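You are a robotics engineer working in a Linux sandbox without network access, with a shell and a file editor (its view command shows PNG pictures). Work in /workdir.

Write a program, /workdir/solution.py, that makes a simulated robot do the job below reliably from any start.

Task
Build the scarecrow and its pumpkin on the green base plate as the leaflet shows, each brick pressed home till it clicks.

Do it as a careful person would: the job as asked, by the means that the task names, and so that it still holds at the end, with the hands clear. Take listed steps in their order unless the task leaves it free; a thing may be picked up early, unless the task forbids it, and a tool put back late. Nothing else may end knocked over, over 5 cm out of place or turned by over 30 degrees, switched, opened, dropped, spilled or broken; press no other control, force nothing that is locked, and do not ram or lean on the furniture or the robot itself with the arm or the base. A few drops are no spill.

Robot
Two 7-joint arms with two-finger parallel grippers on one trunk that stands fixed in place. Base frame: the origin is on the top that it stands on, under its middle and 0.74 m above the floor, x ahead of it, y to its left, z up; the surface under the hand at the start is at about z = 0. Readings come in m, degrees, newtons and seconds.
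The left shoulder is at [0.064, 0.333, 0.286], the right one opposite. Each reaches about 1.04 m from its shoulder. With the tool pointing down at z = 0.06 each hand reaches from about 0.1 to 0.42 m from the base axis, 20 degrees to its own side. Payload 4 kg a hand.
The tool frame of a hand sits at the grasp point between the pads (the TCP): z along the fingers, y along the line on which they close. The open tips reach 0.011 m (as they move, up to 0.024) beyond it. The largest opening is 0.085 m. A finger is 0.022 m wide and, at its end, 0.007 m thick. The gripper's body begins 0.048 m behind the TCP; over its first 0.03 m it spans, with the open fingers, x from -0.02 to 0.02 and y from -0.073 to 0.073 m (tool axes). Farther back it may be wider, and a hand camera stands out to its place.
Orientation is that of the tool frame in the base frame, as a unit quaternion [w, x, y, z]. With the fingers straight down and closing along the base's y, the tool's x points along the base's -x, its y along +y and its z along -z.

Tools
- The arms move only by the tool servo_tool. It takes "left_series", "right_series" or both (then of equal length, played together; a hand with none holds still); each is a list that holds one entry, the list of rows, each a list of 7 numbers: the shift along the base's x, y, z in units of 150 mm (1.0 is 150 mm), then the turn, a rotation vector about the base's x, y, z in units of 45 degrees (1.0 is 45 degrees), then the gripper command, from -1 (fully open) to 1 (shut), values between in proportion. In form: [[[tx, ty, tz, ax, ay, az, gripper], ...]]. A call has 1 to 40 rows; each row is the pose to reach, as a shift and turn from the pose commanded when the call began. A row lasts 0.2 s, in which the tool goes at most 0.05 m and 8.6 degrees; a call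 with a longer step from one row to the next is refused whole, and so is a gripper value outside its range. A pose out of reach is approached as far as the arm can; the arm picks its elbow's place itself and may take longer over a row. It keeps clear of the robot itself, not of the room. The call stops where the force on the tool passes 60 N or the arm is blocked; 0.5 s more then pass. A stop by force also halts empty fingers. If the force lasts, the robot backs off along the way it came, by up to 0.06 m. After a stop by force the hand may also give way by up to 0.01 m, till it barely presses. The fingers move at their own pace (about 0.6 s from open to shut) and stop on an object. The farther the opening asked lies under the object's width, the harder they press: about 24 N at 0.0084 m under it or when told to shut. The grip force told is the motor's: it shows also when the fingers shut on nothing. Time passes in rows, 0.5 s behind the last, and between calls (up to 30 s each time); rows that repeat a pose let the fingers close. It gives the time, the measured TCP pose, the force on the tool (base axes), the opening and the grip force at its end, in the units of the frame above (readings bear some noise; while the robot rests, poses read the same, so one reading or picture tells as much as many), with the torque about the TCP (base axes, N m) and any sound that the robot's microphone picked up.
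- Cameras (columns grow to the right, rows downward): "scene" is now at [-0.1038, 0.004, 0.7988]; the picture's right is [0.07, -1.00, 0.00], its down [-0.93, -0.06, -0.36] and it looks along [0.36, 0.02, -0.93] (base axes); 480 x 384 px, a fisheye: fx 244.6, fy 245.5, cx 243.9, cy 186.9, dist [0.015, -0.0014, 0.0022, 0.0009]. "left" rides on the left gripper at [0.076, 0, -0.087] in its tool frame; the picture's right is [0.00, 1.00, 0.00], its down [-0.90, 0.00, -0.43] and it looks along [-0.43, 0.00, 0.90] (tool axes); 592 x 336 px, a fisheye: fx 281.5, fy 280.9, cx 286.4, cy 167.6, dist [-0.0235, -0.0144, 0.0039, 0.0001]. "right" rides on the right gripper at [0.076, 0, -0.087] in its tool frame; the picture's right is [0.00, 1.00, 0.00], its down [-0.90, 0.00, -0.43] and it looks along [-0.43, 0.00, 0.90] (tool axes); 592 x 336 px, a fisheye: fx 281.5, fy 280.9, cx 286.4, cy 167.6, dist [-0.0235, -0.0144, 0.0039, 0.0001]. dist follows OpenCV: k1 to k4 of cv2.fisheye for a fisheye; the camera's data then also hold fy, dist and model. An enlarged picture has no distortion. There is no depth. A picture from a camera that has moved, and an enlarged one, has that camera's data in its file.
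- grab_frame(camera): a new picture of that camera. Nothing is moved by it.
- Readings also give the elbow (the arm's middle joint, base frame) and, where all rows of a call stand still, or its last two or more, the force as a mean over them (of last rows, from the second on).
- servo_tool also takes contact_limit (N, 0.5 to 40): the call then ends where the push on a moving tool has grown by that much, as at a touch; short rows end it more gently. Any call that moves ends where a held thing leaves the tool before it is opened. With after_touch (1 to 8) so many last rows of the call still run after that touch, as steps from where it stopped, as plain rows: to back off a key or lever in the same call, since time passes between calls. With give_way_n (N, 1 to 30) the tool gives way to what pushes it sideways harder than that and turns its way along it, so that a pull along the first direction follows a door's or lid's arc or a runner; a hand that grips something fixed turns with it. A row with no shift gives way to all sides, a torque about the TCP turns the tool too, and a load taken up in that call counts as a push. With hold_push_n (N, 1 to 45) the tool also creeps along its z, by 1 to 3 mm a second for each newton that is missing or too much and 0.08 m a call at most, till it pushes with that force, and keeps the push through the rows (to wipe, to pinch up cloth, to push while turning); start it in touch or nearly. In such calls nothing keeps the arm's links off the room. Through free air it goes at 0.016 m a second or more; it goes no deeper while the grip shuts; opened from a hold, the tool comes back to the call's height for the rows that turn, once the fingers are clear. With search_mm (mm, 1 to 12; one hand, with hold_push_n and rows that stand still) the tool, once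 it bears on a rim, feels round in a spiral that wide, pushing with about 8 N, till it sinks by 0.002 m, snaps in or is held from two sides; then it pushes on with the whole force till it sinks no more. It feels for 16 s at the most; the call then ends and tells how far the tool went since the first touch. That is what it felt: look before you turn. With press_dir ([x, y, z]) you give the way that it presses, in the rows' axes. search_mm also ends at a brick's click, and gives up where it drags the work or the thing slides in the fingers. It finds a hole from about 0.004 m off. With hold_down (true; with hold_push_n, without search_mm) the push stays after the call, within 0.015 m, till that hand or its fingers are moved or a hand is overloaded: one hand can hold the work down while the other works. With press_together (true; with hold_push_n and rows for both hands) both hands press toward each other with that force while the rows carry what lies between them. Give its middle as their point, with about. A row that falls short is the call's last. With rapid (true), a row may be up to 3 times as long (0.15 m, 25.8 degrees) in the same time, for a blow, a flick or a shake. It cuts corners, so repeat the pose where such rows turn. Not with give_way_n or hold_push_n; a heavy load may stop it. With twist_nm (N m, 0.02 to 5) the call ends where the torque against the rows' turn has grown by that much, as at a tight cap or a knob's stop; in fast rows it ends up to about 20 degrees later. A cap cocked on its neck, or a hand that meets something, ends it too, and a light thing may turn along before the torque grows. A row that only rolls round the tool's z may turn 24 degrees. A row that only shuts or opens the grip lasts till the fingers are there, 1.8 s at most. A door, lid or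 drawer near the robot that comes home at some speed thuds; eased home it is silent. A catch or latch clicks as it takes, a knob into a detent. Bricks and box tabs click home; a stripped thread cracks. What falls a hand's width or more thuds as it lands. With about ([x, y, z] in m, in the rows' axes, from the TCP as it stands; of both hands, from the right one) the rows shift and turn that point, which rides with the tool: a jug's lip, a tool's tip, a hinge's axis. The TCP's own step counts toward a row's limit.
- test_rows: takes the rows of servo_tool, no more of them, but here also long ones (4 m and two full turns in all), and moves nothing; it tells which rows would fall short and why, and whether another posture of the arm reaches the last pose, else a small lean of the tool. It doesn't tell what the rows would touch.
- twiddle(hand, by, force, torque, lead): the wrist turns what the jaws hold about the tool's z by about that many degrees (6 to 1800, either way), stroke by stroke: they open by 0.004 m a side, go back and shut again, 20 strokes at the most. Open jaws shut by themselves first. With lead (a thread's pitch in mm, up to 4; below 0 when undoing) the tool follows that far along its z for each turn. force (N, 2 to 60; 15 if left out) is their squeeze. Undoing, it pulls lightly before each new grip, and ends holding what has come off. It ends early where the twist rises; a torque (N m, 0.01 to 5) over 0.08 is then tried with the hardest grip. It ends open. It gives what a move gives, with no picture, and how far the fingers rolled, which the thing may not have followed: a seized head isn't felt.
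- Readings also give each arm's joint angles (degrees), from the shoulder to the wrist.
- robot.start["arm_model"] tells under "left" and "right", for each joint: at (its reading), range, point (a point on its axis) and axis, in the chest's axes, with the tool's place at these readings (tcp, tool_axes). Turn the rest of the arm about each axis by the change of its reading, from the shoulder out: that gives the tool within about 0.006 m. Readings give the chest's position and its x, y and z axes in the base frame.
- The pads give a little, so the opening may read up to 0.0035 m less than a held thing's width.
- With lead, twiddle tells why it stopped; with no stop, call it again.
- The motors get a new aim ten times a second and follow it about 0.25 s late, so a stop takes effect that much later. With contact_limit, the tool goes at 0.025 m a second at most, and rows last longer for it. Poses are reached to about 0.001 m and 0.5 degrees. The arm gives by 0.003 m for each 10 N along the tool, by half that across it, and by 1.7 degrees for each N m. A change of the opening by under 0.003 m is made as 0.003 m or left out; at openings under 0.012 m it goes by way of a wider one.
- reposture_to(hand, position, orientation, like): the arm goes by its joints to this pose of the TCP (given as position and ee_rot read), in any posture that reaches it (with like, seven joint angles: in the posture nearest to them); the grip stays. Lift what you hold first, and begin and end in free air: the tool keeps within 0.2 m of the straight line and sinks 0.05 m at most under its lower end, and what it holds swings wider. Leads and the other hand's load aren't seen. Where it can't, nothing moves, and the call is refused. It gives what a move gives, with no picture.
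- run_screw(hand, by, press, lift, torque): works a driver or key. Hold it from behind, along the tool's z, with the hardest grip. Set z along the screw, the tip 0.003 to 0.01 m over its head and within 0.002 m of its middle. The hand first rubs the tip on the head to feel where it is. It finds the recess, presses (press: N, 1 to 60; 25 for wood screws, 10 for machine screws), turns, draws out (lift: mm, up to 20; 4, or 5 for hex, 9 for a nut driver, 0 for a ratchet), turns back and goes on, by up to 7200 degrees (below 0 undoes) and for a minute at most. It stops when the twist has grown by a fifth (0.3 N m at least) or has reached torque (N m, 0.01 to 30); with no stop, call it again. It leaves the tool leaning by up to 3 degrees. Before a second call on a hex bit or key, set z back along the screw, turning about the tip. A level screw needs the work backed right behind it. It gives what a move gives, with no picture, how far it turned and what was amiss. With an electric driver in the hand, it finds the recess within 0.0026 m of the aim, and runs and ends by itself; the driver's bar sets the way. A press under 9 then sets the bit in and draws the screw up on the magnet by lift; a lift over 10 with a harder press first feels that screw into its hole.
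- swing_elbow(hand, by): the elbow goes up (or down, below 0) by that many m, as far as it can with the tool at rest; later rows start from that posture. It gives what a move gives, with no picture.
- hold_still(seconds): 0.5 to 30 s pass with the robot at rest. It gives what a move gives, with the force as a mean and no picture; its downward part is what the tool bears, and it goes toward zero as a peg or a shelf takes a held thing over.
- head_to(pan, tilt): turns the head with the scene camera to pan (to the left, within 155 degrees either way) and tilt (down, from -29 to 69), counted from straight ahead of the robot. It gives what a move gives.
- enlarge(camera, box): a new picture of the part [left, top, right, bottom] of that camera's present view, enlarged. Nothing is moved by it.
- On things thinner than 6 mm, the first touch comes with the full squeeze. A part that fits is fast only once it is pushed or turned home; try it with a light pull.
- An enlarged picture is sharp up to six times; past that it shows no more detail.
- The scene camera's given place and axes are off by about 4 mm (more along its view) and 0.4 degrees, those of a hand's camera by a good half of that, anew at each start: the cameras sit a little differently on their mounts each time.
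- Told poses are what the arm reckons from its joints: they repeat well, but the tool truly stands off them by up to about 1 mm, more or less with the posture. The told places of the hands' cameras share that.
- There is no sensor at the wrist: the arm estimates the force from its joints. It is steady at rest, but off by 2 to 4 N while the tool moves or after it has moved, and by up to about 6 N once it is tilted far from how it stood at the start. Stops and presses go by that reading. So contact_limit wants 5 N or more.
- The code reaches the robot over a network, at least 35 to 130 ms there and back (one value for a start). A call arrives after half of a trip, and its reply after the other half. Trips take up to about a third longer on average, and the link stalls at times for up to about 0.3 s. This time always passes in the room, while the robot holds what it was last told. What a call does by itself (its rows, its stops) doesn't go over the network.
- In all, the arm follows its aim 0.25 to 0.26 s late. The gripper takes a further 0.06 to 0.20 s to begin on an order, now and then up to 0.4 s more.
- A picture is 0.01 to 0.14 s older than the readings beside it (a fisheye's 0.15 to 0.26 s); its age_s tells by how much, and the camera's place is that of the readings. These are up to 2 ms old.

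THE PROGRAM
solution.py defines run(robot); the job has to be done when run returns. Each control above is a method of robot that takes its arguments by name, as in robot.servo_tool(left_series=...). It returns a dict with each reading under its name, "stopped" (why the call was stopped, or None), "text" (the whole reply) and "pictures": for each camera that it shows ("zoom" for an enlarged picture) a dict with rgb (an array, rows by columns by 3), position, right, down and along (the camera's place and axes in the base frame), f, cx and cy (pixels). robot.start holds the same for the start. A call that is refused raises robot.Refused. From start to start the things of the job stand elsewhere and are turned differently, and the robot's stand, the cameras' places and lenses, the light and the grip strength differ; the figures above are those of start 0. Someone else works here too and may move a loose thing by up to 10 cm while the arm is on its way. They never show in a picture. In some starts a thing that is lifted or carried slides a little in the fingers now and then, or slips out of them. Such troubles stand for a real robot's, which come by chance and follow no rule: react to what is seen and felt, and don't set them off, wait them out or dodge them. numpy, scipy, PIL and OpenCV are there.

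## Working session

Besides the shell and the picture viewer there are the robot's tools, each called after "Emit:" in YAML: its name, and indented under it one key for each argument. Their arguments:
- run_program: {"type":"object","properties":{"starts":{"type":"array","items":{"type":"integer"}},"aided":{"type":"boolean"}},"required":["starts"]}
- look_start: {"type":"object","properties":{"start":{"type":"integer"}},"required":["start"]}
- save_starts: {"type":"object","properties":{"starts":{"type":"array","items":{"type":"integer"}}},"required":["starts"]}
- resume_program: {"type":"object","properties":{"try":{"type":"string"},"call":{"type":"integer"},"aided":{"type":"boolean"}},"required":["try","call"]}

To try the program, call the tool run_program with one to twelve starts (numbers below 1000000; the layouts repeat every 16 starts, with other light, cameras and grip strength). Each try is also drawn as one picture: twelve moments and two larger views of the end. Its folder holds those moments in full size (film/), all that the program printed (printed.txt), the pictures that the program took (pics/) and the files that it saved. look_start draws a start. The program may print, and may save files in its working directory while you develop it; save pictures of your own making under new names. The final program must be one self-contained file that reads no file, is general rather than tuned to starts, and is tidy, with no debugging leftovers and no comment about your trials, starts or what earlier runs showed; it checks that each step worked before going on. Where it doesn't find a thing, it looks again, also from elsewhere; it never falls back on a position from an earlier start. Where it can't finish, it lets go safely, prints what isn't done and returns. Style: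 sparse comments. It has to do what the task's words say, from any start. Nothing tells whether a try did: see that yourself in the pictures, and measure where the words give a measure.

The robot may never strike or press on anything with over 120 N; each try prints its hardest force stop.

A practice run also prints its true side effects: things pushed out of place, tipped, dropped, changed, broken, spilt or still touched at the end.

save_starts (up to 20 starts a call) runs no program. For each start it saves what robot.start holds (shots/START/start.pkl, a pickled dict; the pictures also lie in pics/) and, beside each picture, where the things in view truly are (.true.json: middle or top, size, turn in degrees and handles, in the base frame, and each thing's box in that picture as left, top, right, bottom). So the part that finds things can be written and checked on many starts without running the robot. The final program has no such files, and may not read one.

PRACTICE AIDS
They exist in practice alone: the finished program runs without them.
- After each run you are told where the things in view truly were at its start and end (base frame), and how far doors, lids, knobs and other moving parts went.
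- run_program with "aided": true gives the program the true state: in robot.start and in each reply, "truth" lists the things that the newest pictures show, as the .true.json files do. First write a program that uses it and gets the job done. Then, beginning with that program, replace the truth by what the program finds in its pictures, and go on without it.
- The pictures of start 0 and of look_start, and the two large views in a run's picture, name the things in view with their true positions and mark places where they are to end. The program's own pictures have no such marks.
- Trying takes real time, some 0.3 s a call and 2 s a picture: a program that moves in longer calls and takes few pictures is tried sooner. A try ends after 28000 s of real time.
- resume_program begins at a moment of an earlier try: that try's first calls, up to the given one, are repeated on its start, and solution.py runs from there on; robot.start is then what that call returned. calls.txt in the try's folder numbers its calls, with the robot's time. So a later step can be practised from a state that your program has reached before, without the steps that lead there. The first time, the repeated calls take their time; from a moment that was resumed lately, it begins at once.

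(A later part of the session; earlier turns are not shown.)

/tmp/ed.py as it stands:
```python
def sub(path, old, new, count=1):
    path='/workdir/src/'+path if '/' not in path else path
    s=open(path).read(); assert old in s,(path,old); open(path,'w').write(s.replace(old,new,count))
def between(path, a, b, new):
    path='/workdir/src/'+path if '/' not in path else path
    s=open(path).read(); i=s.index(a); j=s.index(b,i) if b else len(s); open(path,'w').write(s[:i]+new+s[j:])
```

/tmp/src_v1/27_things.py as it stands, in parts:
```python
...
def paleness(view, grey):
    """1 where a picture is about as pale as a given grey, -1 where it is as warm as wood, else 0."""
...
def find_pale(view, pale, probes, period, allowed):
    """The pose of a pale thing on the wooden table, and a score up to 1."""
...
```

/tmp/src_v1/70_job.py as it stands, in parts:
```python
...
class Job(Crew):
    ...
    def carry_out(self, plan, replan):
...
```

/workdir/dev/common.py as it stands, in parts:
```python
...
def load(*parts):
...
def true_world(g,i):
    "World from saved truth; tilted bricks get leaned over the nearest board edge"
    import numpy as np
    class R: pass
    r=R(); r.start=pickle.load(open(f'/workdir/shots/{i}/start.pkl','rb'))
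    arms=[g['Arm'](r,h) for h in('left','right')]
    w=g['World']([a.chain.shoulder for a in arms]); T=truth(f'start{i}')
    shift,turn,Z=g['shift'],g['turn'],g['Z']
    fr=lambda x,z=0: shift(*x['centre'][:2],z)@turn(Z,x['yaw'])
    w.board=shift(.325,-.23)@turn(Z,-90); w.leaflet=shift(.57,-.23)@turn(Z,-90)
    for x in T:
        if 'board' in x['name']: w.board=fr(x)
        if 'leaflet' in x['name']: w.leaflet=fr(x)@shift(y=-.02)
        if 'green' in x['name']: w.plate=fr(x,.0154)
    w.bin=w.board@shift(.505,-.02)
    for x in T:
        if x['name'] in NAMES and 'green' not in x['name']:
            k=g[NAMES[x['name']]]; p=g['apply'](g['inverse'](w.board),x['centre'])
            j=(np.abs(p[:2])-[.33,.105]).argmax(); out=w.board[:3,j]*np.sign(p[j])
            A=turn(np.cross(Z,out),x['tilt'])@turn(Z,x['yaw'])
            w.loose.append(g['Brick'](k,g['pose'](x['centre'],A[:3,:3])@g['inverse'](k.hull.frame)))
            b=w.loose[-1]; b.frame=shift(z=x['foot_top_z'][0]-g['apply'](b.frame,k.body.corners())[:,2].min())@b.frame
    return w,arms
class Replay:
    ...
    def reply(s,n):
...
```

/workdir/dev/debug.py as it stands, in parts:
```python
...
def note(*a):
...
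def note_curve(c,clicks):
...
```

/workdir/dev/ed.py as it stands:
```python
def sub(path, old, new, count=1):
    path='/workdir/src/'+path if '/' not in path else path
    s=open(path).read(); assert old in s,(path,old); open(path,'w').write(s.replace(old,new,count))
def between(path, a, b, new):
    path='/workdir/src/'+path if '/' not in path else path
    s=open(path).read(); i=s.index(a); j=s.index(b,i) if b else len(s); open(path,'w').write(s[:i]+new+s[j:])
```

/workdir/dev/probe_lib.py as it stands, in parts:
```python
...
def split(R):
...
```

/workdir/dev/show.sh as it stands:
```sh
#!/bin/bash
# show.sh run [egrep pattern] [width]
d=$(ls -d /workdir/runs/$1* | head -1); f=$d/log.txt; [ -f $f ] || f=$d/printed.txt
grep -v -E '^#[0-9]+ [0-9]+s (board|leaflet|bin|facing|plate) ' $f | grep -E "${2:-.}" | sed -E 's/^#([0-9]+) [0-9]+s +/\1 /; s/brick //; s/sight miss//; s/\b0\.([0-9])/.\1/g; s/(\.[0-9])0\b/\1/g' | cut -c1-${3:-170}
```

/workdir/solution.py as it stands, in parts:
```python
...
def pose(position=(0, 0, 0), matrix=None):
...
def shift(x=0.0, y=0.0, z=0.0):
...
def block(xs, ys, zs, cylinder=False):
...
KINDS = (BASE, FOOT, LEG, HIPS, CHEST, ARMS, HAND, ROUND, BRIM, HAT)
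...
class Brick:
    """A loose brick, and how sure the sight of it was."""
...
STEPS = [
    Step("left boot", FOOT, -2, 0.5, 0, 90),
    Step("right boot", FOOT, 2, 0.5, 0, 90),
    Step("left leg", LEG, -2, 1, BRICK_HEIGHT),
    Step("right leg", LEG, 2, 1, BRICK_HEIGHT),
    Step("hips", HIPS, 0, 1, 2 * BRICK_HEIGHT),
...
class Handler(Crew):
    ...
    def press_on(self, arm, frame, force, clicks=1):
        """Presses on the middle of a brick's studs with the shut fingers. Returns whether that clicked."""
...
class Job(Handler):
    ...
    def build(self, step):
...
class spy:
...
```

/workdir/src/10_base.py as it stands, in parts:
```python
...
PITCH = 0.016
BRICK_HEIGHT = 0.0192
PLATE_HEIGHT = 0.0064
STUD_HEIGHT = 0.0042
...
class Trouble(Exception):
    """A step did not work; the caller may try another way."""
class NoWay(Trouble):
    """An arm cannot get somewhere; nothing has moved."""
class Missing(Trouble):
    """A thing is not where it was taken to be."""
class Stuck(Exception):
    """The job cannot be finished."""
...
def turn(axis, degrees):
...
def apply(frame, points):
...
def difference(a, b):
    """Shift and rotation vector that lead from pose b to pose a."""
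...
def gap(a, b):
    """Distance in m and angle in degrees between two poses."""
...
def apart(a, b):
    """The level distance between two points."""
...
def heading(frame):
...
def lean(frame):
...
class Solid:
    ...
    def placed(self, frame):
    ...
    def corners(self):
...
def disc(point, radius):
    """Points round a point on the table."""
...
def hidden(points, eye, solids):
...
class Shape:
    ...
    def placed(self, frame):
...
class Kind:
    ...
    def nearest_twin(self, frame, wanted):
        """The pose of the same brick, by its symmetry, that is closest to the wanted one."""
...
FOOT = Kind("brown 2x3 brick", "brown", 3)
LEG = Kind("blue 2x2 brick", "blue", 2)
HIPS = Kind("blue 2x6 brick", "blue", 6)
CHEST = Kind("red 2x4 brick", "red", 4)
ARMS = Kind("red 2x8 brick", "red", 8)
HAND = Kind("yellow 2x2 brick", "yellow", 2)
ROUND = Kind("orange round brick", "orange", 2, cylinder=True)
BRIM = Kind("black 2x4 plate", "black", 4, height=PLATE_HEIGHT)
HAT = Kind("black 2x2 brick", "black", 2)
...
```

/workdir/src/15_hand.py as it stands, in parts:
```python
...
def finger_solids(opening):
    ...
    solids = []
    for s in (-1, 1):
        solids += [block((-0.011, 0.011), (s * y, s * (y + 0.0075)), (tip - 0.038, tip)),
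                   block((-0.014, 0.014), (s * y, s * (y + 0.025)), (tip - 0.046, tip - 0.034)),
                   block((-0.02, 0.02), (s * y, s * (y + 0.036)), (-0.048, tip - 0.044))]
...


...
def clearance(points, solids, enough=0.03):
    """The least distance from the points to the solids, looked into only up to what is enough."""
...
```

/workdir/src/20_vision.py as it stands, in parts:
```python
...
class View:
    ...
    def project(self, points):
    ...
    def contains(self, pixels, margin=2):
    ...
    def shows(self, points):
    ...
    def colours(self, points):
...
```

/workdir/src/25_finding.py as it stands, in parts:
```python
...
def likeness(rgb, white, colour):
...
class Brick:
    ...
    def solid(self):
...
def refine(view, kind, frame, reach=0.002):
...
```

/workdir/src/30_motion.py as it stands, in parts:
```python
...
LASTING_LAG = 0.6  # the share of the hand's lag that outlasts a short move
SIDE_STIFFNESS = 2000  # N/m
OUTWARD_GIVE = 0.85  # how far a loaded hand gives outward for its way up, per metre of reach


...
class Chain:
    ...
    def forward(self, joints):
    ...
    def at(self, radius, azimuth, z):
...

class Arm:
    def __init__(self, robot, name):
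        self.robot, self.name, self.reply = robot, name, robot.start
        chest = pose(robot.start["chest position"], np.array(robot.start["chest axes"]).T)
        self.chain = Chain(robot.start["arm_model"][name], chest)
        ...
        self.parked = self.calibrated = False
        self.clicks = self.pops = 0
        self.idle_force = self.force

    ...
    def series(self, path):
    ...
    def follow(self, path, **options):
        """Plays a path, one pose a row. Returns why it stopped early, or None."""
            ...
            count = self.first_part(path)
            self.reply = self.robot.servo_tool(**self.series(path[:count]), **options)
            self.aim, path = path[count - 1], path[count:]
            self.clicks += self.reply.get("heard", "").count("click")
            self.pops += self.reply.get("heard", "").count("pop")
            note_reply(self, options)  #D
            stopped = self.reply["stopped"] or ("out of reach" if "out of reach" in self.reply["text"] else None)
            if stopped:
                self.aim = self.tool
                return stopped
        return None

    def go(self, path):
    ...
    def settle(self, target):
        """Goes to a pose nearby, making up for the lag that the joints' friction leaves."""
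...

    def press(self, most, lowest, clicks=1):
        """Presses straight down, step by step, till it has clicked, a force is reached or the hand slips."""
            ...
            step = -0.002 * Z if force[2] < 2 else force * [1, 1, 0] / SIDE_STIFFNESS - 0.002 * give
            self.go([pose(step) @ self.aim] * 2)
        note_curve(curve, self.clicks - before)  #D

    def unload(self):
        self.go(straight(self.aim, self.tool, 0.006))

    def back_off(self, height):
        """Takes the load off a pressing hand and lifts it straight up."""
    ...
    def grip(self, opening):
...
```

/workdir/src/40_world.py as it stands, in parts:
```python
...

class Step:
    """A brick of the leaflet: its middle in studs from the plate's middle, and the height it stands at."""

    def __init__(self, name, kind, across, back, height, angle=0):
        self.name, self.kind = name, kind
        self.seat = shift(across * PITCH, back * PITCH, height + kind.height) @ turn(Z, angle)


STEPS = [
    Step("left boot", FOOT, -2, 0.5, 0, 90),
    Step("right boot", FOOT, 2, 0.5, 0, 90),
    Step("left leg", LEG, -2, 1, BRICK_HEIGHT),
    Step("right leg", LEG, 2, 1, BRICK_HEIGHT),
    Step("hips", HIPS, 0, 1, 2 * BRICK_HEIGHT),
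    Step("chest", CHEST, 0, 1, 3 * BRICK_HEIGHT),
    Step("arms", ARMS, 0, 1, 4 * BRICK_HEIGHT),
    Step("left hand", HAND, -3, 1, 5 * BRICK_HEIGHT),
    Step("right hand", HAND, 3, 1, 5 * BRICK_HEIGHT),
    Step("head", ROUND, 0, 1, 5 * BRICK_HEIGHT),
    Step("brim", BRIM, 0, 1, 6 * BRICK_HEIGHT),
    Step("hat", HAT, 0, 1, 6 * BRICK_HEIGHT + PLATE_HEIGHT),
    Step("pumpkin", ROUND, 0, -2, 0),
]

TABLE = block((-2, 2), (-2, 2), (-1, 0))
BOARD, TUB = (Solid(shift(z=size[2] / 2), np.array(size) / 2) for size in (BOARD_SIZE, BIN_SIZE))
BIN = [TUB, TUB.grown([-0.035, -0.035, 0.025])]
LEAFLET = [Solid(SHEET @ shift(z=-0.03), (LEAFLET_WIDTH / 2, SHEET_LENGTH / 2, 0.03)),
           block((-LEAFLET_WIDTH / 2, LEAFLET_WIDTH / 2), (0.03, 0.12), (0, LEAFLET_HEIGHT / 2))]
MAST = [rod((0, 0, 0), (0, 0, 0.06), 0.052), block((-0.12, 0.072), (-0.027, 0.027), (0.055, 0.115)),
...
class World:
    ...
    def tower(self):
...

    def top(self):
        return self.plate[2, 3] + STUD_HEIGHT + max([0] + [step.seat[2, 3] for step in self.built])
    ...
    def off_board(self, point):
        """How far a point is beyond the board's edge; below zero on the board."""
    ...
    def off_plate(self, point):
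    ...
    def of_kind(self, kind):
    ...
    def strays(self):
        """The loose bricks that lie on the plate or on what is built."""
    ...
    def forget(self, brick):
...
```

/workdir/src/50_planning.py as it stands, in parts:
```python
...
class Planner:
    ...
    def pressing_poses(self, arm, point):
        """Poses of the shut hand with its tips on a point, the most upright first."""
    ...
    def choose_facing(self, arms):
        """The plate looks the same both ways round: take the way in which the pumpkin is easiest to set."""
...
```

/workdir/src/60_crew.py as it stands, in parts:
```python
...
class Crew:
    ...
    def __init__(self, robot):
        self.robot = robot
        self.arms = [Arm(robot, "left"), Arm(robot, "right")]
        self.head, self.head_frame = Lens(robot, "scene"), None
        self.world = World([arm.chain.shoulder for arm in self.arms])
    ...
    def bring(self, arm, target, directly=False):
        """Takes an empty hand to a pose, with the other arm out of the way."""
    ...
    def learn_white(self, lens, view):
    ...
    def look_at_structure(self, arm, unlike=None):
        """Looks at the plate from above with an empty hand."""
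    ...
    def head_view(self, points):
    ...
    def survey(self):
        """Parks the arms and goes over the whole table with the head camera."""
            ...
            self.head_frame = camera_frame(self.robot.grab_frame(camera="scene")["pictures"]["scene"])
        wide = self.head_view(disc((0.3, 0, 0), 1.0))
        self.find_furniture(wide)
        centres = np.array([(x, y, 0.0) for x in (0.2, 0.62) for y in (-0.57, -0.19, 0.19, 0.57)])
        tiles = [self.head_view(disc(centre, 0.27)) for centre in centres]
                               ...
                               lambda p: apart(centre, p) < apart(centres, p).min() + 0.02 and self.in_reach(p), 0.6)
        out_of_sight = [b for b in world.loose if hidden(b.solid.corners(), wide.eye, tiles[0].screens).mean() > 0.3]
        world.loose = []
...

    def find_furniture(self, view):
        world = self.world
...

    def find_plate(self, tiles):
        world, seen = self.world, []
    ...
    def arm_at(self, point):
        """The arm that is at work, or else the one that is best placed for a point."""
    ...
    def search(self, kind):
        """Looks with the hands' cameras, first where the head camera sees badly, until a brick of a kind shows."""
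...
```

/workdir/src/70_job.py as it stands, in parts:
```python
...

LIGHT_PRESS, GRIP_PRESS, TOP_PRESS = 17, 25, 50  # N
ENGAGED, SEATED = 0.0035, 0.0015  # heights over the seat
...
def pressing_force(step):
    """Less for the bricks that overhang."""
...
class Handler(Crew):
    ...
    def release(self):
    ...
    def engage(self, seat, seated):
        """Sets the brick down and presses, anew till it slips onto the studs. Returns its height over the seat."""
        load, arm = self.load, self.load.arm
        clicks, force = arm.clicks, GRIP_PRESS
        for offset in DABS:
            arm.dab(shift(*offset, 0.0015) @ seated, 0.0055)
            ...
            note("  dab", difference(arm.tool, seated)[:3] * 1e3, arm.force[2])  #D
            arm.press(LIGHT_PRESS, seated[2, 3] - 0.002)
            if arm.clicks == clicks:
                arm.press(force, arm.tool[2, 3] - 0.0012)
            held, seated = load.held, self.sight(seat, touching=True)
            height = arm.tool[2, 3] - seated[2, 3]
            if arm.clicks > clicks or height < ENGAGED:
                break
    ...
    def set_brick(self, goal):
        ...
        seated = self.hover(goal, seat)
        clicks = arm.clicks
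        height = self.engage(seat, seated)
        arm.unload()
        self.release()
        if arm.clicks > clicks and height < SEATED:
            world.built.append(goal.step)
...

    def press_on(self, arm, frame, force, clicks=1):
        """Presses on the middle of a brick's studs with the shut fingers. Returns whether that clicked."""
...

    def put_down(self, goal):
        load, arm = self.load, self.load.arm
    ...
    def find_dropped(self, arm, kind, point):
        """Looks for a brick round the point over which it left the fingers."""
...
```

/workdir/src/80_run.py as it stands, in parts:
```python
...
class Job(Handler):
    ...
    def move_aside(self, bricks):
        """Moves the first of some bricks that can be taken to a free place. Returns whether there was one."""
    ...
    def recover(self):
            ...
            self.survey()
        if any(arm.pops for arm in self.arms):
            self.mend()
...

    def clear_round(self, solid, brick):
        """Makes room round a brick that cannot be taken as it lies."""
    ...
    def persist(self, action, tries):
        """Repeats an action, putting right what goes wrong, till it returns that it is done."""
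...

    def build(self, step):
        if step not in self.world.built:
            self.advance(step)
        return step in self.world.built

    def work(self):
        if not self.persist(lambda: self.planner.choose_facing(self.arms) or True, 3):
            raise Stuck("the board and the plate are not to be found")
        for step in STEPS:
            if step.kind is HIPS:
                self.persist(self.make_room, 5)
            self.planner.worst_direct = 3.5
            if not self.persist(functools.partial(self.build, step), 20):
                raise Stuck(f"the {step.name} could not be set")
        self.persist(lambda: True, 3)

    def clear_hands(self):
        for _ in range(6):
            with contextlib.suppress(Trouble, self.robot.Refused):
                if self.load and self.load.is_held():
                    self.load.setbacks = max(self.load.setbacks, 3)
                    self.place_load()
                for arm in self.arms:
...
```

View /tmp/m.png

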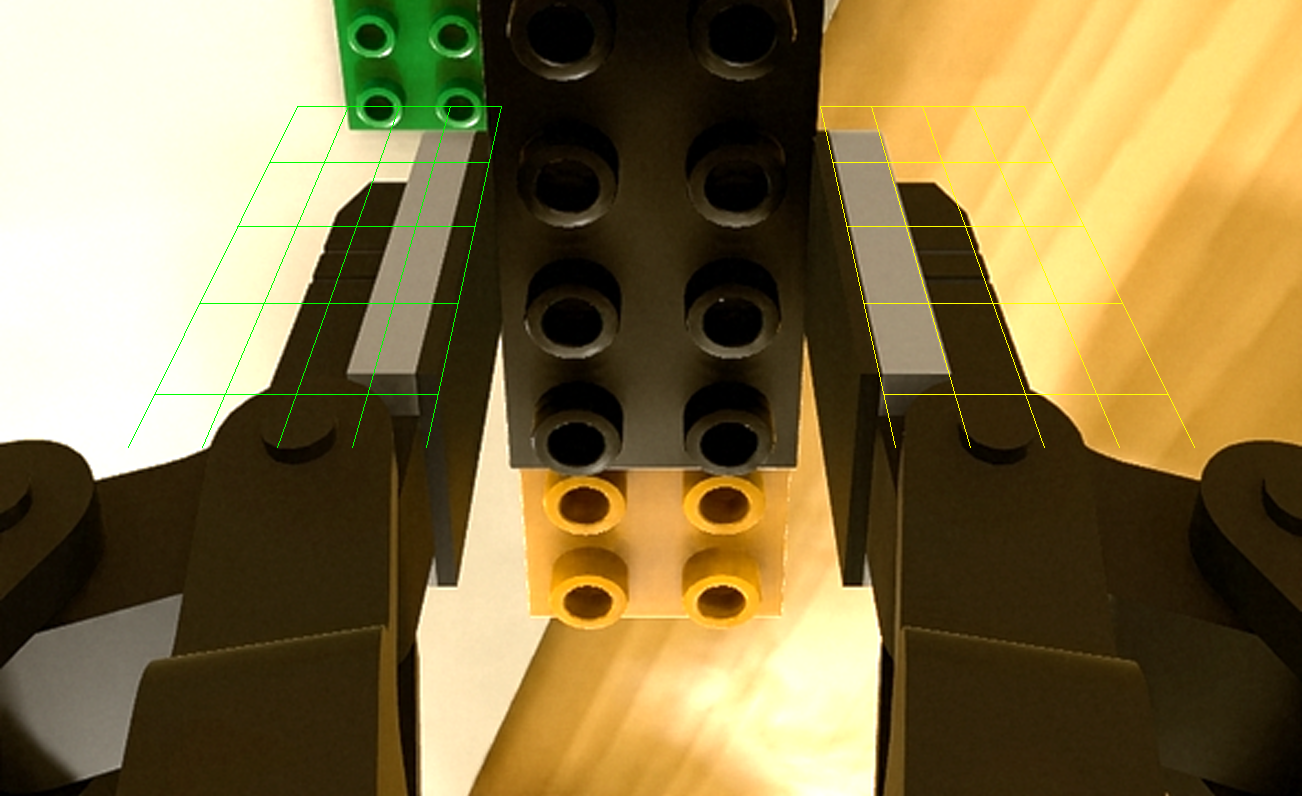

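```bash
cd /workdir && python3 - <<'EOF'
exec(open('/workdir/dev/ed.py').read())
sub('15_hand.py','''                   block((-0.014, 0.014), (s * y,''','''                   block((-0.009, 0.009), (s * (y + 0.0075), s * (y + 0.0135)), (tip - 0.038, tip - 0.006)),
                   block((-0.014, 0.014), (s * y,''')
sub('30_motion.py','''            self.go([pose(step) @ self.aim] * 2)
''','''            if self.follow([pose(step) @ self.aim] * 2):
                break
''')
EOF
cat > dev/mkresume.py <<'EOF'
"mkresume.py N probe.py -> solution.py that rebuilds the job from /tmp/world_N.pkl and runs probe(job)"
import sys,base64,subprocess,pickle,zlib
import numpy as np
d=pickle.load(open(f'/tmp/world_{sys.argv[1]}.pkl','rb'))
for p in d['start']['pictures'].values(): p['rgb']=np.zeros(p['rgb'].shape,np.uint8) if 'rgb' in p else None
blob=base64.b64encode(zlib.compress(pickle.dumps(d))).decode()
open('/tmp/res_head.py','w').write(f'''
def run(robot):
    import base64,zlib
    d=_pickle.loads(zlib.decompress(base64.b64decode("{blob}")))
    real=robot
    class P:
        Refused=real.Refused
        start={{**d['start'],**{{k:v for k,v in real.start.items() if k!='pictures'}}}}
        def __getattr__(s,k): return getattr(real,k)
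    J=Job(spy(P())); w=J.world; J.stale=False
    for k in ('plate','board','leaflet','bin'): setattr(w,k,d[k])
    w.built=STEPS[:d['built']]; K={{k.name:k for k in KINDS}}
    w.loose=[Brick(K[k],f,m) for k,f,m in d['loose']]
    for a,x in zip(J.arms,d['arms']): a.aim,a.reply,a.parked,a.calibrated,a.lens.correction,a.lens.white,a.opening=x
    J.head_frame,J.head.correction,J.head.white=d['head']
    probe(J)
''')
subprocess.run(['/workdir/dev/build.sh','/tmp/res_head.py',sys.argv[2]])
EOF
cat > /tmp/probe1.py <<'EOF'
def probe(J):
    w=J.world; arm=J.arms[0]; st=STEPS[4]; arm.back_off(0.035)
    for x in (0.032,-0.032,0.032,-0.032):
        c=J.press_on(arm,w.plate@st.seat@shift(x=x),42); print(x,c,arm.clicks,arm.pops)
EOF
python3 dev/mkresume.py 256 /tmp/probe1.py
```

```text
2315 solution.py
```

Emit:
resume_program:
  try: "runs/023_start38"
  call: 256

```text
start 38: the program ran to its end; ended at 490 s after 87 calls; force stops 0; side effects: none; picture: runs/024_start38/film.png
truly, at the start (base frame, m): green base plate middle [0.302, -0.267, 0.014], turned -26.0 degrees; brown two-by-three brick middle [0.137, -0.464, 0.012], turned -155.0 degrees; brown two-by-three brick middle [0.213, -0.397, 0.019], turned 163.0 degrees; blue two-by-two brick middle [0.458, 0.016, 0.012], turned -106.0 degrees; blue two-by-two brick middle [0.315, 0.128, 0.012], turned 167.0 degrees; blue two-by-six brick middle [0.433, -0.087, 0.02], turned -140.0 degrees; red two-by-four brick middle [0.375, -0.401, 0.021], turned 101.0 degrees; red two-by-eight brick middle [0.31, -0.048, 0.021], turned 90.0 degrees; yellow two-by-two brick middle [0.437, -0.163, 0.019], turned 15.0 degrees; yellow two-by-two brick middle [0.253, 0.062, 0.021], turned 48.0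 degrees; orange round brick middle [0.081, -0.069, 0.012], turned -104.0 degrees; black two-by-four building plate middle [0.327, -0.553, 0.014], turned -57.0 degrees; black two-by-two brick middle [0.245, -0.573, 0.017], turned 155.0 degrees; orange round brick middle [0.105, 0.001, 0.012], turned 153.0 degrees; scarecrow leaflet middle [0.598, -0.208, 0.133], turned -92.0 degrees; brick play board middle [0.325, -0.23, 0.005], turned -90.0 degrees
truly, at the end (base frame, m): green base plate middle [0.301, -0.266, 0.014], turned -26.0 degrees; brown two-by-three brick middle [0.269, -0.259, 0.027], turned -116.0 degrees; brown two-by-three brick middle [0.327, -0.288, 0.027], turned -116.0 degrees; blue two-by-two brick middle [0.323, -0.295, 0.046], turned -116.0 degrees; blue two-by-two brick middle [0.266, -0.267, 0.046], turned 154.0 degrees; blue two-by-six brick middle [0.294, -0.281, 0.066], turned 154.0 degrees; red two-by-four brick middle [0.375, -0.401, 0.021], turned 101.0 degrees; red two-by-eight brick middle [0.31, -0.048, 0.021], turned 90.0 degrees; yellow two-by-two brick middle [0.437, -0.163, 0.019], turned 16.0 degrees; yellow two-by-two brick middle [0.253, 0.062, 0.021], turned 48.0 degrees; orange round brick middle [0.081, -0.069, 0.012], turned -104.0 degrees; black two-by-four building plate middle [0.327, -0.553, 0.014], turned -57.0 degrees; black two-by-two brick middle [0.245, -0.573, 0.017], turned 155.0 degrees; orange round brick middle [0.105, 0.001, 0.012], turned 153.0 degrees; brick play board middle [0.325, -0.23, 0.005], turned -90.0 degrees; scarecrow leaflet middle [0.598, -0.208, 0.133], turned -92.0 degrees
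0.032 False 0 0
-0.032 True 1 0
0.032 False 1 0
-0.032 False 1 0
```

```bash
cd /workdir && dev/show.sh 024_start38 'press' 330; dev/show.sh 023_start39 . 230 | awk '$1>=500' | grep -v ' > ' | head -30; dev/show.sh 023_start40 . 200 | grep -A9 'right hand cost\|left hand cost' | grep -E 'press|\[' | grep -v -E 'plan|seen|dab'; grep -E 'board|leaflet|bin' runs/023_start41/log.txt | head -5
```

```text
24 press .0:0 2.4:1 3.8:2 3.8:4 3.9:5 3.9:8 3.9:10 4.0:13 4.0:15 4.1:18 4.1:21 4.1:23 4.1:26 4.1:27 4.1:31 4.1:33 4.1:36 4.1:38 4.1:40 4.1:43 | side [.4 -.7] moved [-.3 .7] 
37 press .0:0 1.9:0 3.0:2 3.0:5 3.0:7 3.0:9 3.0:11 3.0:14 3.3:15 | side [.4 -1.4] moved [.0 -.1] CLICK
61 press .0:0 2.5:0 3.5:2 3.5:5 3.5:7 3.5:8 3.5:10 3.5:13 3.6:16 3.5:18 3.5:21 3.6:23 3.6:26 3.6:28 3.7:30 3.7:33 3.7:36 3.7:38 3.7:41 3.7:44 | side [.4 -.7] moved [.0 .4] 
86 press .0:0 1.8:-0 2.5:2 2.5:4 2.6:6 2.6:9 2.6:11 2.6:13 2.6:14 2.5:17 2.5:19 2.6:22 2.6:24 2.6:26 2.6:29 2.6:30 2.6:33 2.6:36 2.6:38 2.5:40 2.6:42 | side [.5 -.8] moved [.0 .6] 
503 seen [-.4 -1.93 .72] z .67 lean .16 merit 1.82
503 plan right orange round [127 31 10] -> pumpkin cost 1.04 tilt 24.85 w 47
511  [-1.6 -.9 168 -.4 -.3 .2] slid [3.1 .7] n1 sup [.69 .75] plate [.3 .0] [.71 .82]
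513  [.7 .2 45 .3 .2 .3] slid [.2 .5] n1 sup [.6 .72] plate [1.1 .1] [.73 .86]
515  [1.1 -.8 12 -.1 -.0 .4] slid [.2 .5] n1 sup [.64 .7] plate [.5 .1] [.6 .79]
517 dab [.42 -.74 3.33] 3.0
522 press .0:3 .1:6 .1:10 .4:14 2.5:14 2.5:19 | side [.9 -.4] moved [1.4 .3] 
524 press .0:19 -.1:22 .0:27 | side [-.8 .6] moved [.0 -.1] 
525  [.6 -.1 1.5 .2 8.2 .4] slid [1.0 8.3] n2 sup [.63 .67] plate [.7 .1] [.72 .52]
545 press .0:0 1.8:1 2.0:4 2.1:9 2.2:14 2.3:18 2.3:23 2.2:27 2.3:31 2.4:36 2.6:41 2.6:43 2.6:47 2.6:51 | side [.7 .3] moved [.7 -.6] 
552 after press [1.83 -.42 1.76] .5
552 !! the pumpkin does not go down
552 plan right orange round [390 -149 28] -> pumpkin cost 1.01 tilt 22.36 w 47
558 seen [1.2 -.43 -.4] z 15.35 lean 9.66 merit 1.85
558 plan right orange round [392 -149 27] -> [300 16 28] cost 1.14 tilt 21.66 w 47
566 held slid [1.3 .4] n1 sup [.6 .81]
570 plan right orange round [300 17 18] -> pumpkin cost 1.27 tilt 24.9 w 47
573 seen [.76 -.01 -.08] z 8.05 lean .45 merit 1.83
573 plan right orange round [301 17 18] -> pumpkin cost 1.03 tilt 25.39 w 47
581  [.3 -.4 171 .2 -.6 .8] slid [.7 .7] n1 sup [.67 .79] plate [.8 .2] [.71 .81]
583  [-.7 1.3 45 .6 .0 -.5] slid [.3 .9] n1 sup [.61 .76] plate [.9 .1] [.74 .84]
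585  [-.9 .1 11 .1 -.0 -.1] slid [.1 .1] n1 sup [.57 .63] plate [.5 .1] [.54 .78]
587 dab [-.01 .44 2.5] 2.5
590 press .0:3 .3:7 2.0:8 3.1:9 | side [.1 .6] moved [-.2 .1] CLICK
591 structure 7 .74 .44 .18
591  [-1.1 -.2 -.7 -.2 .5 .3] slid [.1 .7] n1 sup [.58 .68] plate [.6 .0] [.74 .44]
280  [1.0 -.4 46 .3 -.3 -.5] slid [.8 .6] n1 sup [.83 .7] plate [1.7 .3] [.73 .8]
282  [-.0 -.6 12 -.3 .2 .3] slid [.1 .5] n1 sup [.77 .79] plate [.5 .1] [.73 .76]
290 press .0:4 .3:6 .7:9 3.0:8 3.5:11 3.5:16 3.5:19 | side [.7 .0] moved [-.1 -.4] CLICK
291  [-.3 .2 -.4 -.1 -.1 -.3] slid [.2 .2] n1 sup [.77 .73] plate [.7 .1] [.71 .8]
307 calibration left [.09 1.59 -1.17] [-.21 .08 .04] worst .74 .75 .75 [170 154 133]
321  [-1.9 -.3 46 -.1 .5 .0] slid [2.5 .3] n1 sup [.7 .81] plate [.4 .1] [.7 .85]
323  [.7 .2 12 -.2 -.1 .3] slid [.7 .3] n1 sup [.78 .78] plate [.2 .1] [.7 .83]
330 press .0:4 1.0:8 1.2:10 2.0:12 3.7:12 3.9:17 | side [.2 -.8] moved [-.9 .4] CLICK
331  [.2 .0 .1 -.4 .7 -.2] slid [.1 .1] n1 sup [.8 .79] plate [.2 .4] [.7 .81]
348  [-.0 .9 47 -.2 -.1 -.2] slid [1.0 .4] n1 sup [.66 .76] plate [.6 .3] [.7 .78]
#9 24s board [333 -223] 90.00 0.30
#9 24s !! the board is not in sight
#10 24s board [338 -224] 90.90 0.30
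#10 24s leaflet [543 -301] -91.40 0.40
#10 24s bin [312 -728] 91.00 0.65
```

```bash
cd /workdir && export OMP_NUM_THREADS=1; grep -h -m1 ' board ' runs/02[2-3]*/log.txt runs/022*/printed.txt | awk '{printf "%s ",$NF}'; cat > /tmp/b1.py <<'EOF'
import sys; sys.path.insert(0,'/workdir/dev')
from common import *
g=load(); globals().update(g)
ims=[]
for run in sys.argv[1:]:
    R=Replay(run); J=Job(R); 
    def ff(view):
        links = np.vstack([np.linspace(*arm.chain.forward(arm.joints)[1][[1, 3]], 30) for arm in J.arms])
        grey = np.median(view.colours(links[view.contains(view.project(links))]), 0)
        p=paleness(view,grey); warm=np.log((view.smooth[..., 0] + 8) / (view.smooth[..., 2] + 8) * (grey[2] + 8) / (grey[0] + 8))
        print(run,grey); sl=np.s_[150:370,190:480]
        ims.append(np.hstack([view.rgb[sl][...,::-1],np.repeat(((p[sl]+1)*127).astype(np.uint8)[...,None],3,2),np.repeat(np.clip(warm[sl]*255,0,255).astype(np.uint8)[...,None],3,2)]))
        c=view.project(np.array([.325,-.33,.009])).astype(int); print('board warmth',warm[c[1]-3:c[1]+3,c[0]-3:c[0]+3].mean()); c=view.project(np.array([.16,-.15,.0])).astype(int); print('wood',warm[c[1]-3:c[1]+3,c[0]-3:c[0]+3].mean())
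        raise Stuck
    J.find_furniture=ff
    try: J.survey()
    except Stuck: pass
cv2.imwrite('/tmp/m.png',cv2.resize(np.vstack(ims),None,fx=1.7,fy=1.7))
EOF
python3 /tmp/b1.py 023_start41 023_start42
```

```text
0.48 0.34 0.56 0.37 0.30 0.39 0.44 0.48 0.51 023_start41 [137.80527 120.27444 101.02347]
board warmth 0.10456059
wood 0.7177105
023_start42 [140.32787 130.11948 114.48637]
board warmth 0.09035724
wood 0.6827841
```

View /tmp/m.png

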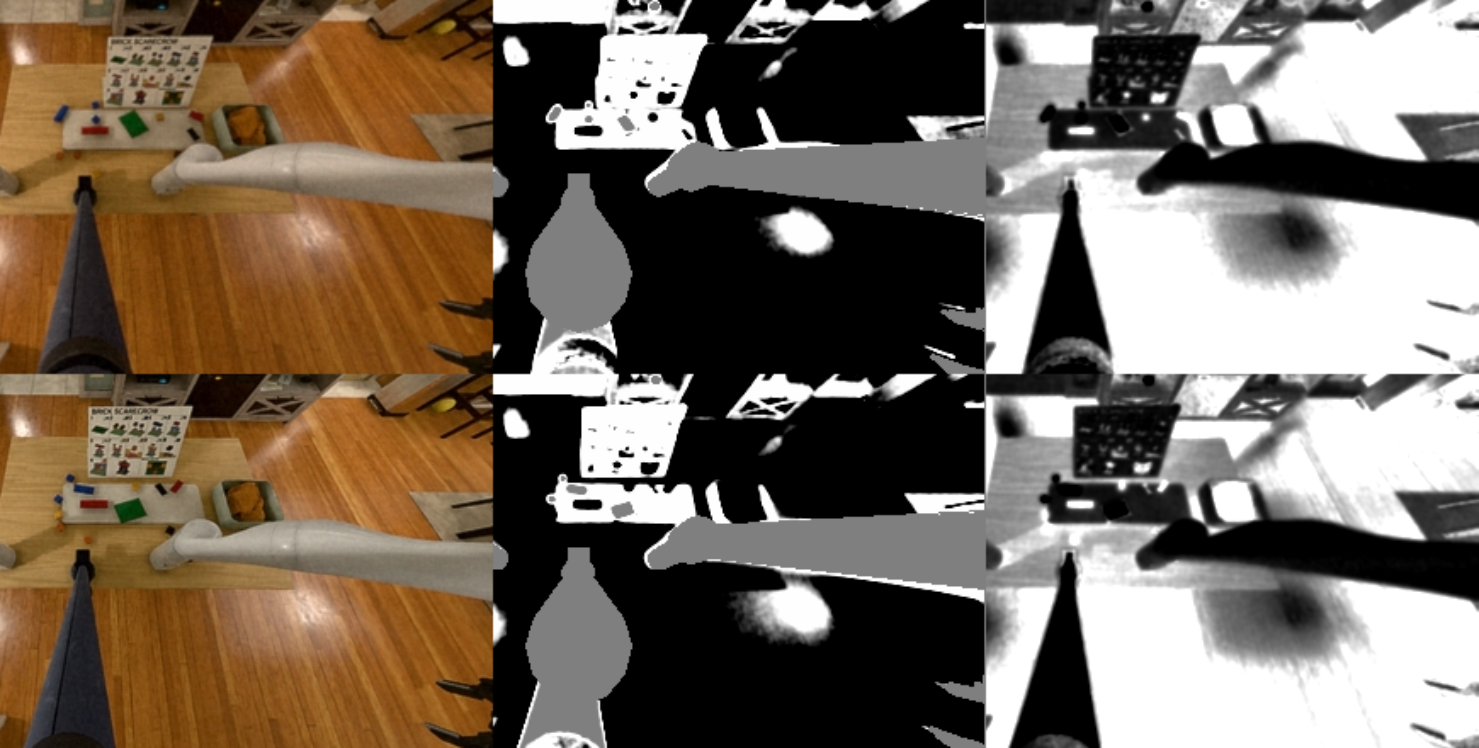

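```bash
cd /workdir && cat > /tmp/e4.py <<'EOF'
exec(open('/workdir/dev/ed.py').read())
# --- ear
sub('30_motion.py','''class Arm:
    def __init__(self, robot, name):
        self.robot, self.name, self.reply = robot, name, robot.start
''','''class Ear:
    """Counts the bricks that are home: those that clicked, less those that popped off again."""

    def __init__(self):
        self.home = 0

    def listen(self, reply):
        heard = reply.get("heard") or ""
        self.home += heard.count("click") - heard.count("pop")
        return reply


class Arm:
    def __init__(self, robot, name, ear):
        self.robot, self.name, self.ear, self.reply = robot, name, ear, robot.start
''')
sub('30_motion.py','''        self.clicks = self.pops = 0
''','')
sub('30_motion.py','''            self.reply = self.robot.servo_tool(**self.series(path[:count]), **options)
''','''            self.reply = self.ear.listen(self.robot.servo_tool(**self.series(path[:count]), **options))
''')
sub('30_motion.py','''            self.clicks += self.reply.get("heard", "").count("click")
            self.pops += self.reply.get("heard", "").count("pop")
''','')
sub('30_motion.py','''        self.aim = self.tool
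        if gap(self.tool, target)[0] > 0.01:''','''        self.ear.listen(self.reply)
        self.aim = self.tool
        if gap(self.tool, target)[0] > 0.01:''')
between('30_motion.py','    def press(self','    def unload','''    def press(self, most, lowest, count):
        """Presses straight down, step by step, till so many bricks are home, a force is reached or the hand slips."""
        start, before = self.tool[:3, 3], self.ear.home  #D
        start = self.tool[:3, 3]
        give = Z + OUTWARD_GIVE * (start - self.chain.shoulder) * [1, 1, 0]
        curve = []  #D
        while self.ear.home < count and self.tool[2, 3] - self.aim[2, 3] < MOST_GIVE:
            force, point = self.force - self.idle_force, self.tool[:3, 3]
            curve.append((point, force))  #D
            if force[2] > most or point[2] < lowest or apart(point, start) > 0.004:
                break
            step = -0.002 * Z if force[2] < 2 else force * [1, 1, 0] / SIDE_STIFFNESS - 0.002 * give
            if self.follow([pose(step) @ self.aim] * 2):
                break
        note_curve(curve + [(self.tool[:3, 3], self.force - self.idle_force)] * (self.ear.home >= count), self.ear.home - before)  #D

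''')
sub('30_motion.py','SIDE_STIFFNESS = 2000  # N/m\n','SIDE_STIFFNESS = 2000  # N/m\nMOST_GIVE = 0.036  # how far the aim may lie under a pressing hand\n')
sub('60_crew.py','''        self.arms = [Arm(robot, "left"), Arm(robot, "right")]
''','''        self.ear = Ear()
        self.arms = [Arm(robot, name, self.ear) for name in ("left", "right")]
''')
# --- steps
between('40_world.py','class Step:','TABLE =','''class Step:
    """A brick of the leaflet: its middle in studs from the plate's middle, and the height it stands at.

    Its spots are where it is pressed: the middle, and then over each end of what bears it.
    """

    def __init__(self, name, kind, across, back, height, angle=0, ends=0.0):
        self.name, self.kind = name, kind
        self.seat = shift(across * PITCH, back * PITCH, height + kind.height) @ turn(Z, angle)
        self.spots = [shift(x * PITCH) for x in dict.fromkeys((0, ends, -ends))]


STEPS = [
    Step("left boot", FOOT, -2, 0.5, 0, 90, ends=0.5),
    Step("right boot", FOOT, 2, 0.5, 0, 90, ends=0.5),
    Step("left leg", LEG, -2, 1, BRICK_HEIGHT),
    Step("right leg", LEG, 2, 1, BRICK_HEIGHT),
    Step("hips", HIPS, 0, 1, 2 * BRICK_HEIGHT, ends=2),
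    Step("chest", CHEST, 0, 1, 3 * BRICK_HEIGHT, ends=1),
    Step("arms", ARMS, 0, 1, 4 * BRICK_HEIGHT, ends=1),
    Step("left hand", HAND, -3, 1, 5 * BRICK_HEIGHT),
    Step("right hand", HAND, 3, 1, 5 * BRICK_HEIGHT),
    Step("head", ROUND, 0, 1, 5 * BRICK_HEIGHT),
    Step("brim", BRIM, 0, 1, 6 * BRICK_HEIGHT),
    Step("hat", HAT, 0, 1, 6 * BRICK_HEIGHT + PLATE_HEIGHT),
    Step("pumpkin", ROUND, 0, -2, 0),
]

''')
sub('40_world.py','''    def top(self):''','''    def next_step(self):
        return next((step for step in STEPS if step not in self.built), None)

    def uncovered(self):
        """The built steps with nothing on them, the latest first."""
        hulls = [step.kind.hull.placed(step.seat) for step in self.built]
        return [step for step in reversed(self.built)
                if clearance(apply(step.seat, step.kind.studs + 0.001 * Z), hulls) > 0]

    def top(self):''')
# --- handler
sub('70_job.py','LIGHT_PRESS, GRIP_PRESS, TOP_PRESS = 17, 25, 50  # N','LIGHT_PRESS, GRIP_PRESS, TOP_PRESS = 17, 25, 42  # N')
sub('70_job.py','''        clicks, force = arm.clicks, GRIP_PRESS
''','''        count, force = len(self.world.built) + 1, GRIP_PRESS
''')
sub('70_job.py','''            arm.press(LIGHT_PRESS, seated[2, 3] - 0.002)
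            if arm.clicks == clicks:
                arm.press(force, arm.tool[2, 3] - 0.0012)
''','''            arm.press(LIGHT_PRESS, seated[2, 3] - 0.002, count)
            arm.press(force, arm.tool[2, 3] - 0.0012, count)
''')
sub('70_job.py','if arm.clicks > clicks or height < ENGAGED:','if self.ear.home >= count or height < ENGAGED:')
sub('70_job.py','''        clicks = arm.clicks
        height = self.engage(seat, seated)
        arm.unload()
        self.release()
        if arm.clicks > clicks and height < SEATED:''','''        self.ear.home = min(self.ear.home, len(world.built))
        height = self.engage(seat, seated)
        arm.unload()
        self.release()
        if self.ear.home > len(world.built) and height < SEATED:''')
between('70_job.py','    def press_on(','    def put_down','''    def press_on(self, arm, frame, force, count):
        """Presses on a brick's studs with the shut fingers. Returns whether so many bricks are then home."""
        if self.ear.home >= count:
            return True
        arm.grip(0)
        for tool in itertools.islice(self.planner.pressing_poses(arm, apply(frame, STUD_HEIGHT * Z)), 6):
            with contextlib.suppress(NoWay):
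                self.bring(arm, shift(z=0.025) @ tool, directly=not arm.parked)
                break
        else:
            raise NoWay(f"the {arm.name} hand does not get over the brick")
        arm.settle(shift(z=0.003) @ tool)
        arm.press(force, tool[2, 3] - 0.009, count)
        arm.back_off(0.035)
        return self.ear.home >= count

    def press_home(self, step, brick):
        """Presses on a brick that stands loose on its seat, and sees what came of it."""
        world, arm = self.world, self.arm_at(brick.middle)
        seat, count, force = world.plate @ step.seat, len(world.built) + 1, pressing_force(step)
        self.ear.home = min(self.ear.home, count)
        brick.pressed = True
        clicked = self.ear.home < count and self.press_on(arm, brick.frame, force, count)
        if not clicked:
            fit = self.look_at_structure(arm)
            world.plate, seat = fit.frame, fit.frame @ step.seat
            fit.view.screens += world.tower()
            seen = refine(fit.view, step.kind, shift(z=0.002) @ seat)
            note("  after press", difference(seen.frame, seat)[:3] * 1e3, gap(seen.frame, seat)[1], seen.merit)  #D
            if seen.merit < 0.5:
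                world.forget(brick)
                return self.find_dropped(arm, step.kind, brick.middle)
            brick.frame = seen.frame
            if gap(seen.frame, seat)[0] > 0.0025 or lean(seen.frame) > 4:
                raise Trouble(f"the {step.name} does not go down")
            if not any(self.press_on(arm, seat @ spot, force + 6, count) for spot in 2 * step.spots[::-1]):
                print(f"The {step.name} sits flush, but no click was heard.")
                self.ear.home += 1
        world.forget(brick)
        world.built.append(step)

''')
between('80_run.py','        if any(arm.pops for arm in self.arms):','    def clear_round','''        if self.ear.home < len(self.world.built):
            self.mend()

    def mend(self):
        """Puts things right after a joint was heard to come apart: notes what has come off and presses the rest."""
        world = self.world
        arm = self.arm_at(world.plate[:3, 3])
        fit = self.look_at_structure(arm)
        world.plate, view = fit.frame, fit.view
        for _ in range(len(world.built) - self.ear.home):
            for step in world.uncovered():
                points = apply(world.plate @ step.seat, step.kind.studs * [0.6, 0.6, 0])
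                points = points[view.shows(points) & ~hidden(points + 0.005 * Z, view.eye, world.tower())]
                note("  there?", step.name, likeness(view.colours(points), view.white, step.kind.colour) if len(points) else None)  #D
                if len(points) and likeness(view.colours(points), view.white, step.kind.colour).max() < 0.1:
                    world.built.remove(step)
                    raise Missing(f"the {step.name} has come off")
        count, self.ear.home = len(world.built), self.ear.home
        for step in world.uncovered():
            for spot in step.spots:
                with contextlib.suppress(NoWay):
                    self.press_on(arm, world.plate @ step.seat @ spot, pressing_force(step), count)
        if self.ear.home < count:
            print("A joint popped and did not click again when it was pressed.")
            self.ear.home = count

    def advance(self, step):
        """Makes one move toward the next step of the leaflet."""
        world, planner = self.world, self.planner
        if not world.of_kind(step.kind):
            self.search(step.kind)
        seat = world.plate @ step.seat
        for brick in world.of_kind(step.kind):
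            distance, angle = gap(step.kind.nearest_twin(brick.frame, seat), shift(z=0.003) @ seat)
            if distance < 0.0045 and angle < 4 and not brick.pressed:
                return self.press_home(step, brick)
        if self.move_aside([brick for brick in world.strays() if brick.kind is not step.kind]):
            return
        bricks = [brick for brick in world.strays() if brick.kind is step.kind] or world.of_kind(step.kind)
        replan = functools.partial(planner.toward, step)
        plans = [plan for plan in (replan(brick, self.arms) for brick in bricks) if plan]
        best = min(plans, key=lambda p: p.cost + (0 if p.goal.step else 3) - 4 * min(p.brick.merit, 0.6), default=None)
        if best is None:
            self.clear_round(bricks[0].solid, bricks[0])
        elif best.goal.step or np.isfinite(planner.worst_direct) or lean(best.brick.frame) > 45:
            self.carry_out(best, replan)
        elif not self.move_aside([b for b in world.loose if b is not best.brick and world.off_plate(b.middle) < 0.06]):
            self.carry_out(best, replan)

''')
sub('80_run.py','''        for _ in range(len(world.built) - self.ear.home):
            for step in world.uncovered():
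                points = apply(world.plate @ step.seat, step.kind.studs * [0.6, 0.6, 0])
                points = points[view.shows(points) & ~hidden(points + 0.005 * Z, view.eye, world.tower())]
                note("  there?", step.name, likeness(view.colours(points), view.white, step.kind.colour) if len(points) else None)  #D
                if len(points) and likeness(view.colours(points), view.white, step.kind.colour).max() < 0.1:
                    world.built.remove(step)
                    raise Missing(f"the {step.name} has come off")
        count, self.ear.home = len(world.built), self.ear.home
''','''        for step in world.uncovered():
            points = apply(world.plate @ step.seat, step.kind.studs * [0.3, 0.3, 0])
            points = points[view.shows(points) & ~hidden(points + 0.005 * Z, view.eye, world.tower())]
            note("  there?", step.name, likeness(view.colours(points), view.white, step.kind.colour) if len(points) else None)  #D
            if len(points) and likeness(view.colours(points), view.white, step.kind.colour).max() < 0.1:
                world.built.remove(step)
                raise Missing(f"the {step.name} has come off")
        count = len(world.built)
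''')
between('80_run.py','    def build(self','    def clear_hands','''    def build(self, step):
        """Makes a move toward a step, or toward an earlier one that has come off. Returns whether it is built."""
        if step not in self.world.built:
            self.advance(self.world.next_step())
        return step in self.world.built

    def work(self):
        if not self.persist(lambda: self.planner.choose_facing(self.arms) or True, 3):
            raise Stuck("the board and the plate are not to be found")
        for _ in range(2 * len(STEPS)):
            self.persist(lambda: True, 6)
            step = self.world.next_step()
            if step is None:
                return
            if step.kind is HIPS:
                self.persist(self.make_room, 5)
            self.planner.worst_direct = 3.5
            if not self.persist(functools.partial(self.build, step), 20):
                raise Stuck(f"the {step.name} could not be set")
        raise Stuck("bricks keep coming off")

''')
# --- furniture from a closer view
sub('60_crew.py','''        wide = self.head_view(disc((0.3, 0, 0), 1.0))
        self.find_furniture(wide)
''','''        self.find_furniture()
''')
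sub('60_crew.py','b.solid.corners(), wide.eye,','b.solid.corners(), tiles[0].eye,')
between('60_crew.py','    def find_furniture','    def find_plate(','''    def find_furniture(self):
        """Finds the board in a wide view, and then the board, the leaflet and the bin in a closer one."""
        world = self.world
        wide = self.head_view(disc((0.3, 0, 0), 1.0))
        links = np.vstack([np.linspace(*arm.chain.forward(arm.joints)[1][[1, 3]], 30) for arm in self.arms])
        grey = np.median(wide.colours(links[wide.contains(wide.project(links))]), 0)
        rough = find_pale(wide, paleness(wide, grey), board_probes, 180, lambda places: np.abs(places[:, 1]) < 0.6)[0]
        view = self.head_view(apply(rough, block((-0.66, 0.66), (-0.42, 0.42), (0, 0.1)).corners()))
        board, score = find_pale(view, paleness(view, grey), board_probes, 180, lambda places: apart(places, rough[:3, 3]) < 0.1)
        note("board", rough[:2, 3] * 1e3, board[:2, 3] * 1e3, heading(board), score, view.f)  #D
        if score > 0.2:
            world.board = board
        if world.board is None:
            raise Missing("the board is not in sight")
        self.learn_white(self.head, view)

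        def beside_board(places):
            return np.abs(world.off_board(places) - 0.22) < 0.15

        for name, probes, period in (("leaflet", leaflet_probes, 360), ("bin", bin_probes, 180)):
            frame, score = find_pale(view, paleness(view, grey), probes, period, beside_board)
            note(name, frame[:2, 3] * 1e3, heading(frame), score)  #D
            if score > 0.25:
                setattr(world, name, frame)
                view.screens = view.screens + [s.placed(frame) for s in (LEAFLET if name == "leaflet" else BIN)]

''')
sub('dev/common.py',"g['Arm'](r,h)","g['Arm'](r,h,None)")
EOF
python3 /tmp/e4.py; cat > /tmp/probe_sv.py <<'EOF'
def run(robot):
    j=Job(spy(robot)); j.survey()
    for l in open('log.txt'):
        if l.split()[2] in('board','leaflet','bin'): print(l.split(None,2)[2].strip(),end='; ')
    print(len(j.world.loose))
EOF
dev/build.sh /tmp/probe_sv.py; export OMP_NUM_THREADS=1 OPENBLAS_NUM_THREADS=1; (python3 /tmp/t7.py 0 1 2 3 4 5 6 7 > /tmp/a.txt 2>&1 &); python3 /tmp/t7.py 8 9 10 11 12 13 14 15 > /tmp/b.txt 2>&1; sleep 15; cat /tmp/a.txt /tmp/b.txt
```

```text
2347 solution.py
0 11s L0.6 L0.7/18 L0.0 L0.0 L0.0 R0.6 R0.3 R0.0 R0.1 R0.0 R*0.7 R0.0 L2.3/32 L1.4/25
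1 13s R1.2/10 R1.5/10 R0.3 R0.2 R0.3 R1.0 R0.0 R0.1 R0.7/10 R0.0 R0.1 R1.4/32 R1.1/25
2 15s R1.8/32 R1.9/32 R0.5 R0.6/10 R0.3 R0.4 R0.0 R0.4 R0.8/18 R0.1 R0.1 R2.5/25 R1.1/25
3 11s L0.9 L1.6/32 L0.1 L0.1 L0.1 L0.7 L3.4/10 L0.1 L0.9/18 L0.6/10 L0.2 L0.1 L1.8/32
4 11s R1.1 R2.1/32 R0.1 R0.5/10 R0.1 R0.0 R0.2 R0.0 R0.1 R0.1 R0.2 R1.3/25 R1.0/25
5 10s R1.5/10 R2.0/32 R0.1 R0.1 R0.1 R0.5 R0.1 R0.1 R0.9/18 R0.1 R0.1 R1.6/32 L1.5/25
6 15s R1.9/25 R2.0/32 R0.3 L0.4 L0.5 R0.9 R0.4 R0.1 R0.9/10 R1.0/25 R0.9 R*1.8/44 R0.1 R1.5/25
7 8s L1.3/18 R2.1/25 R0.0 R0.1 L0.4 R1.4/10 R0.0 R0.1 R0.1 R0.1 R0.0 R0.8/18 R1.0/25
8 9s R0.6 R0.7/10 R0.0 R0.5/10 R0.4/10 R0.7/18 R0.0 R0.1 L1.2/18 L0.2 L0.0 L0.3 L1.1/25
9 11s R2.2/32 R1.9/25 R0.0 R0.8 L0.8 R0.5 R0.2 R0.1 R1.3/32 R0.1 R0.1 R0.9 R1.1/25
10 14s R2.1/10 R2.3/32 L0.5 L0.1 L0.1 R0.9 R0.3 R0.3 R0.1 R0.3 R0.3 R1.4/32 R1.1/25
11 18s R1.0/10 R*2.1/44 R0.7 R0.3 L0.5 L0.3 R0.7 R0.2 R0.1 R0.7/10 R0.1 R0.0 R0.3 L1.6/25
12 15s R1.6/18 R1.7/32 R0.2 R0.1 R0.3 R0.1 R0.0 R0.0 R0.1 R0.1 R*2.5/12 R0.2 R1.2/25 R1.0/25
13 11s R0.5 R0.2 R0.0 R0.5/10 L1.6/25 R0.9 R0.2 R0.0 L0.5 L0.0 L1.0 R2.1/32 R1.4/25
14 11s L0.6 L1.1/18 L0.0 L0.5 L0.2 L0.1 L1.0/10 L0.1 L1.3/32 L1.1/18 L*1.9 L0.2 L0.1 R1.6/25
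15 13s L1.5/18 R1.9/25 R0.1 R0.3 R0.1 R0.2 R0.1 R0.1 R0.8/18 R0.1 R0.6 R0.7/10 R1.0/25
```

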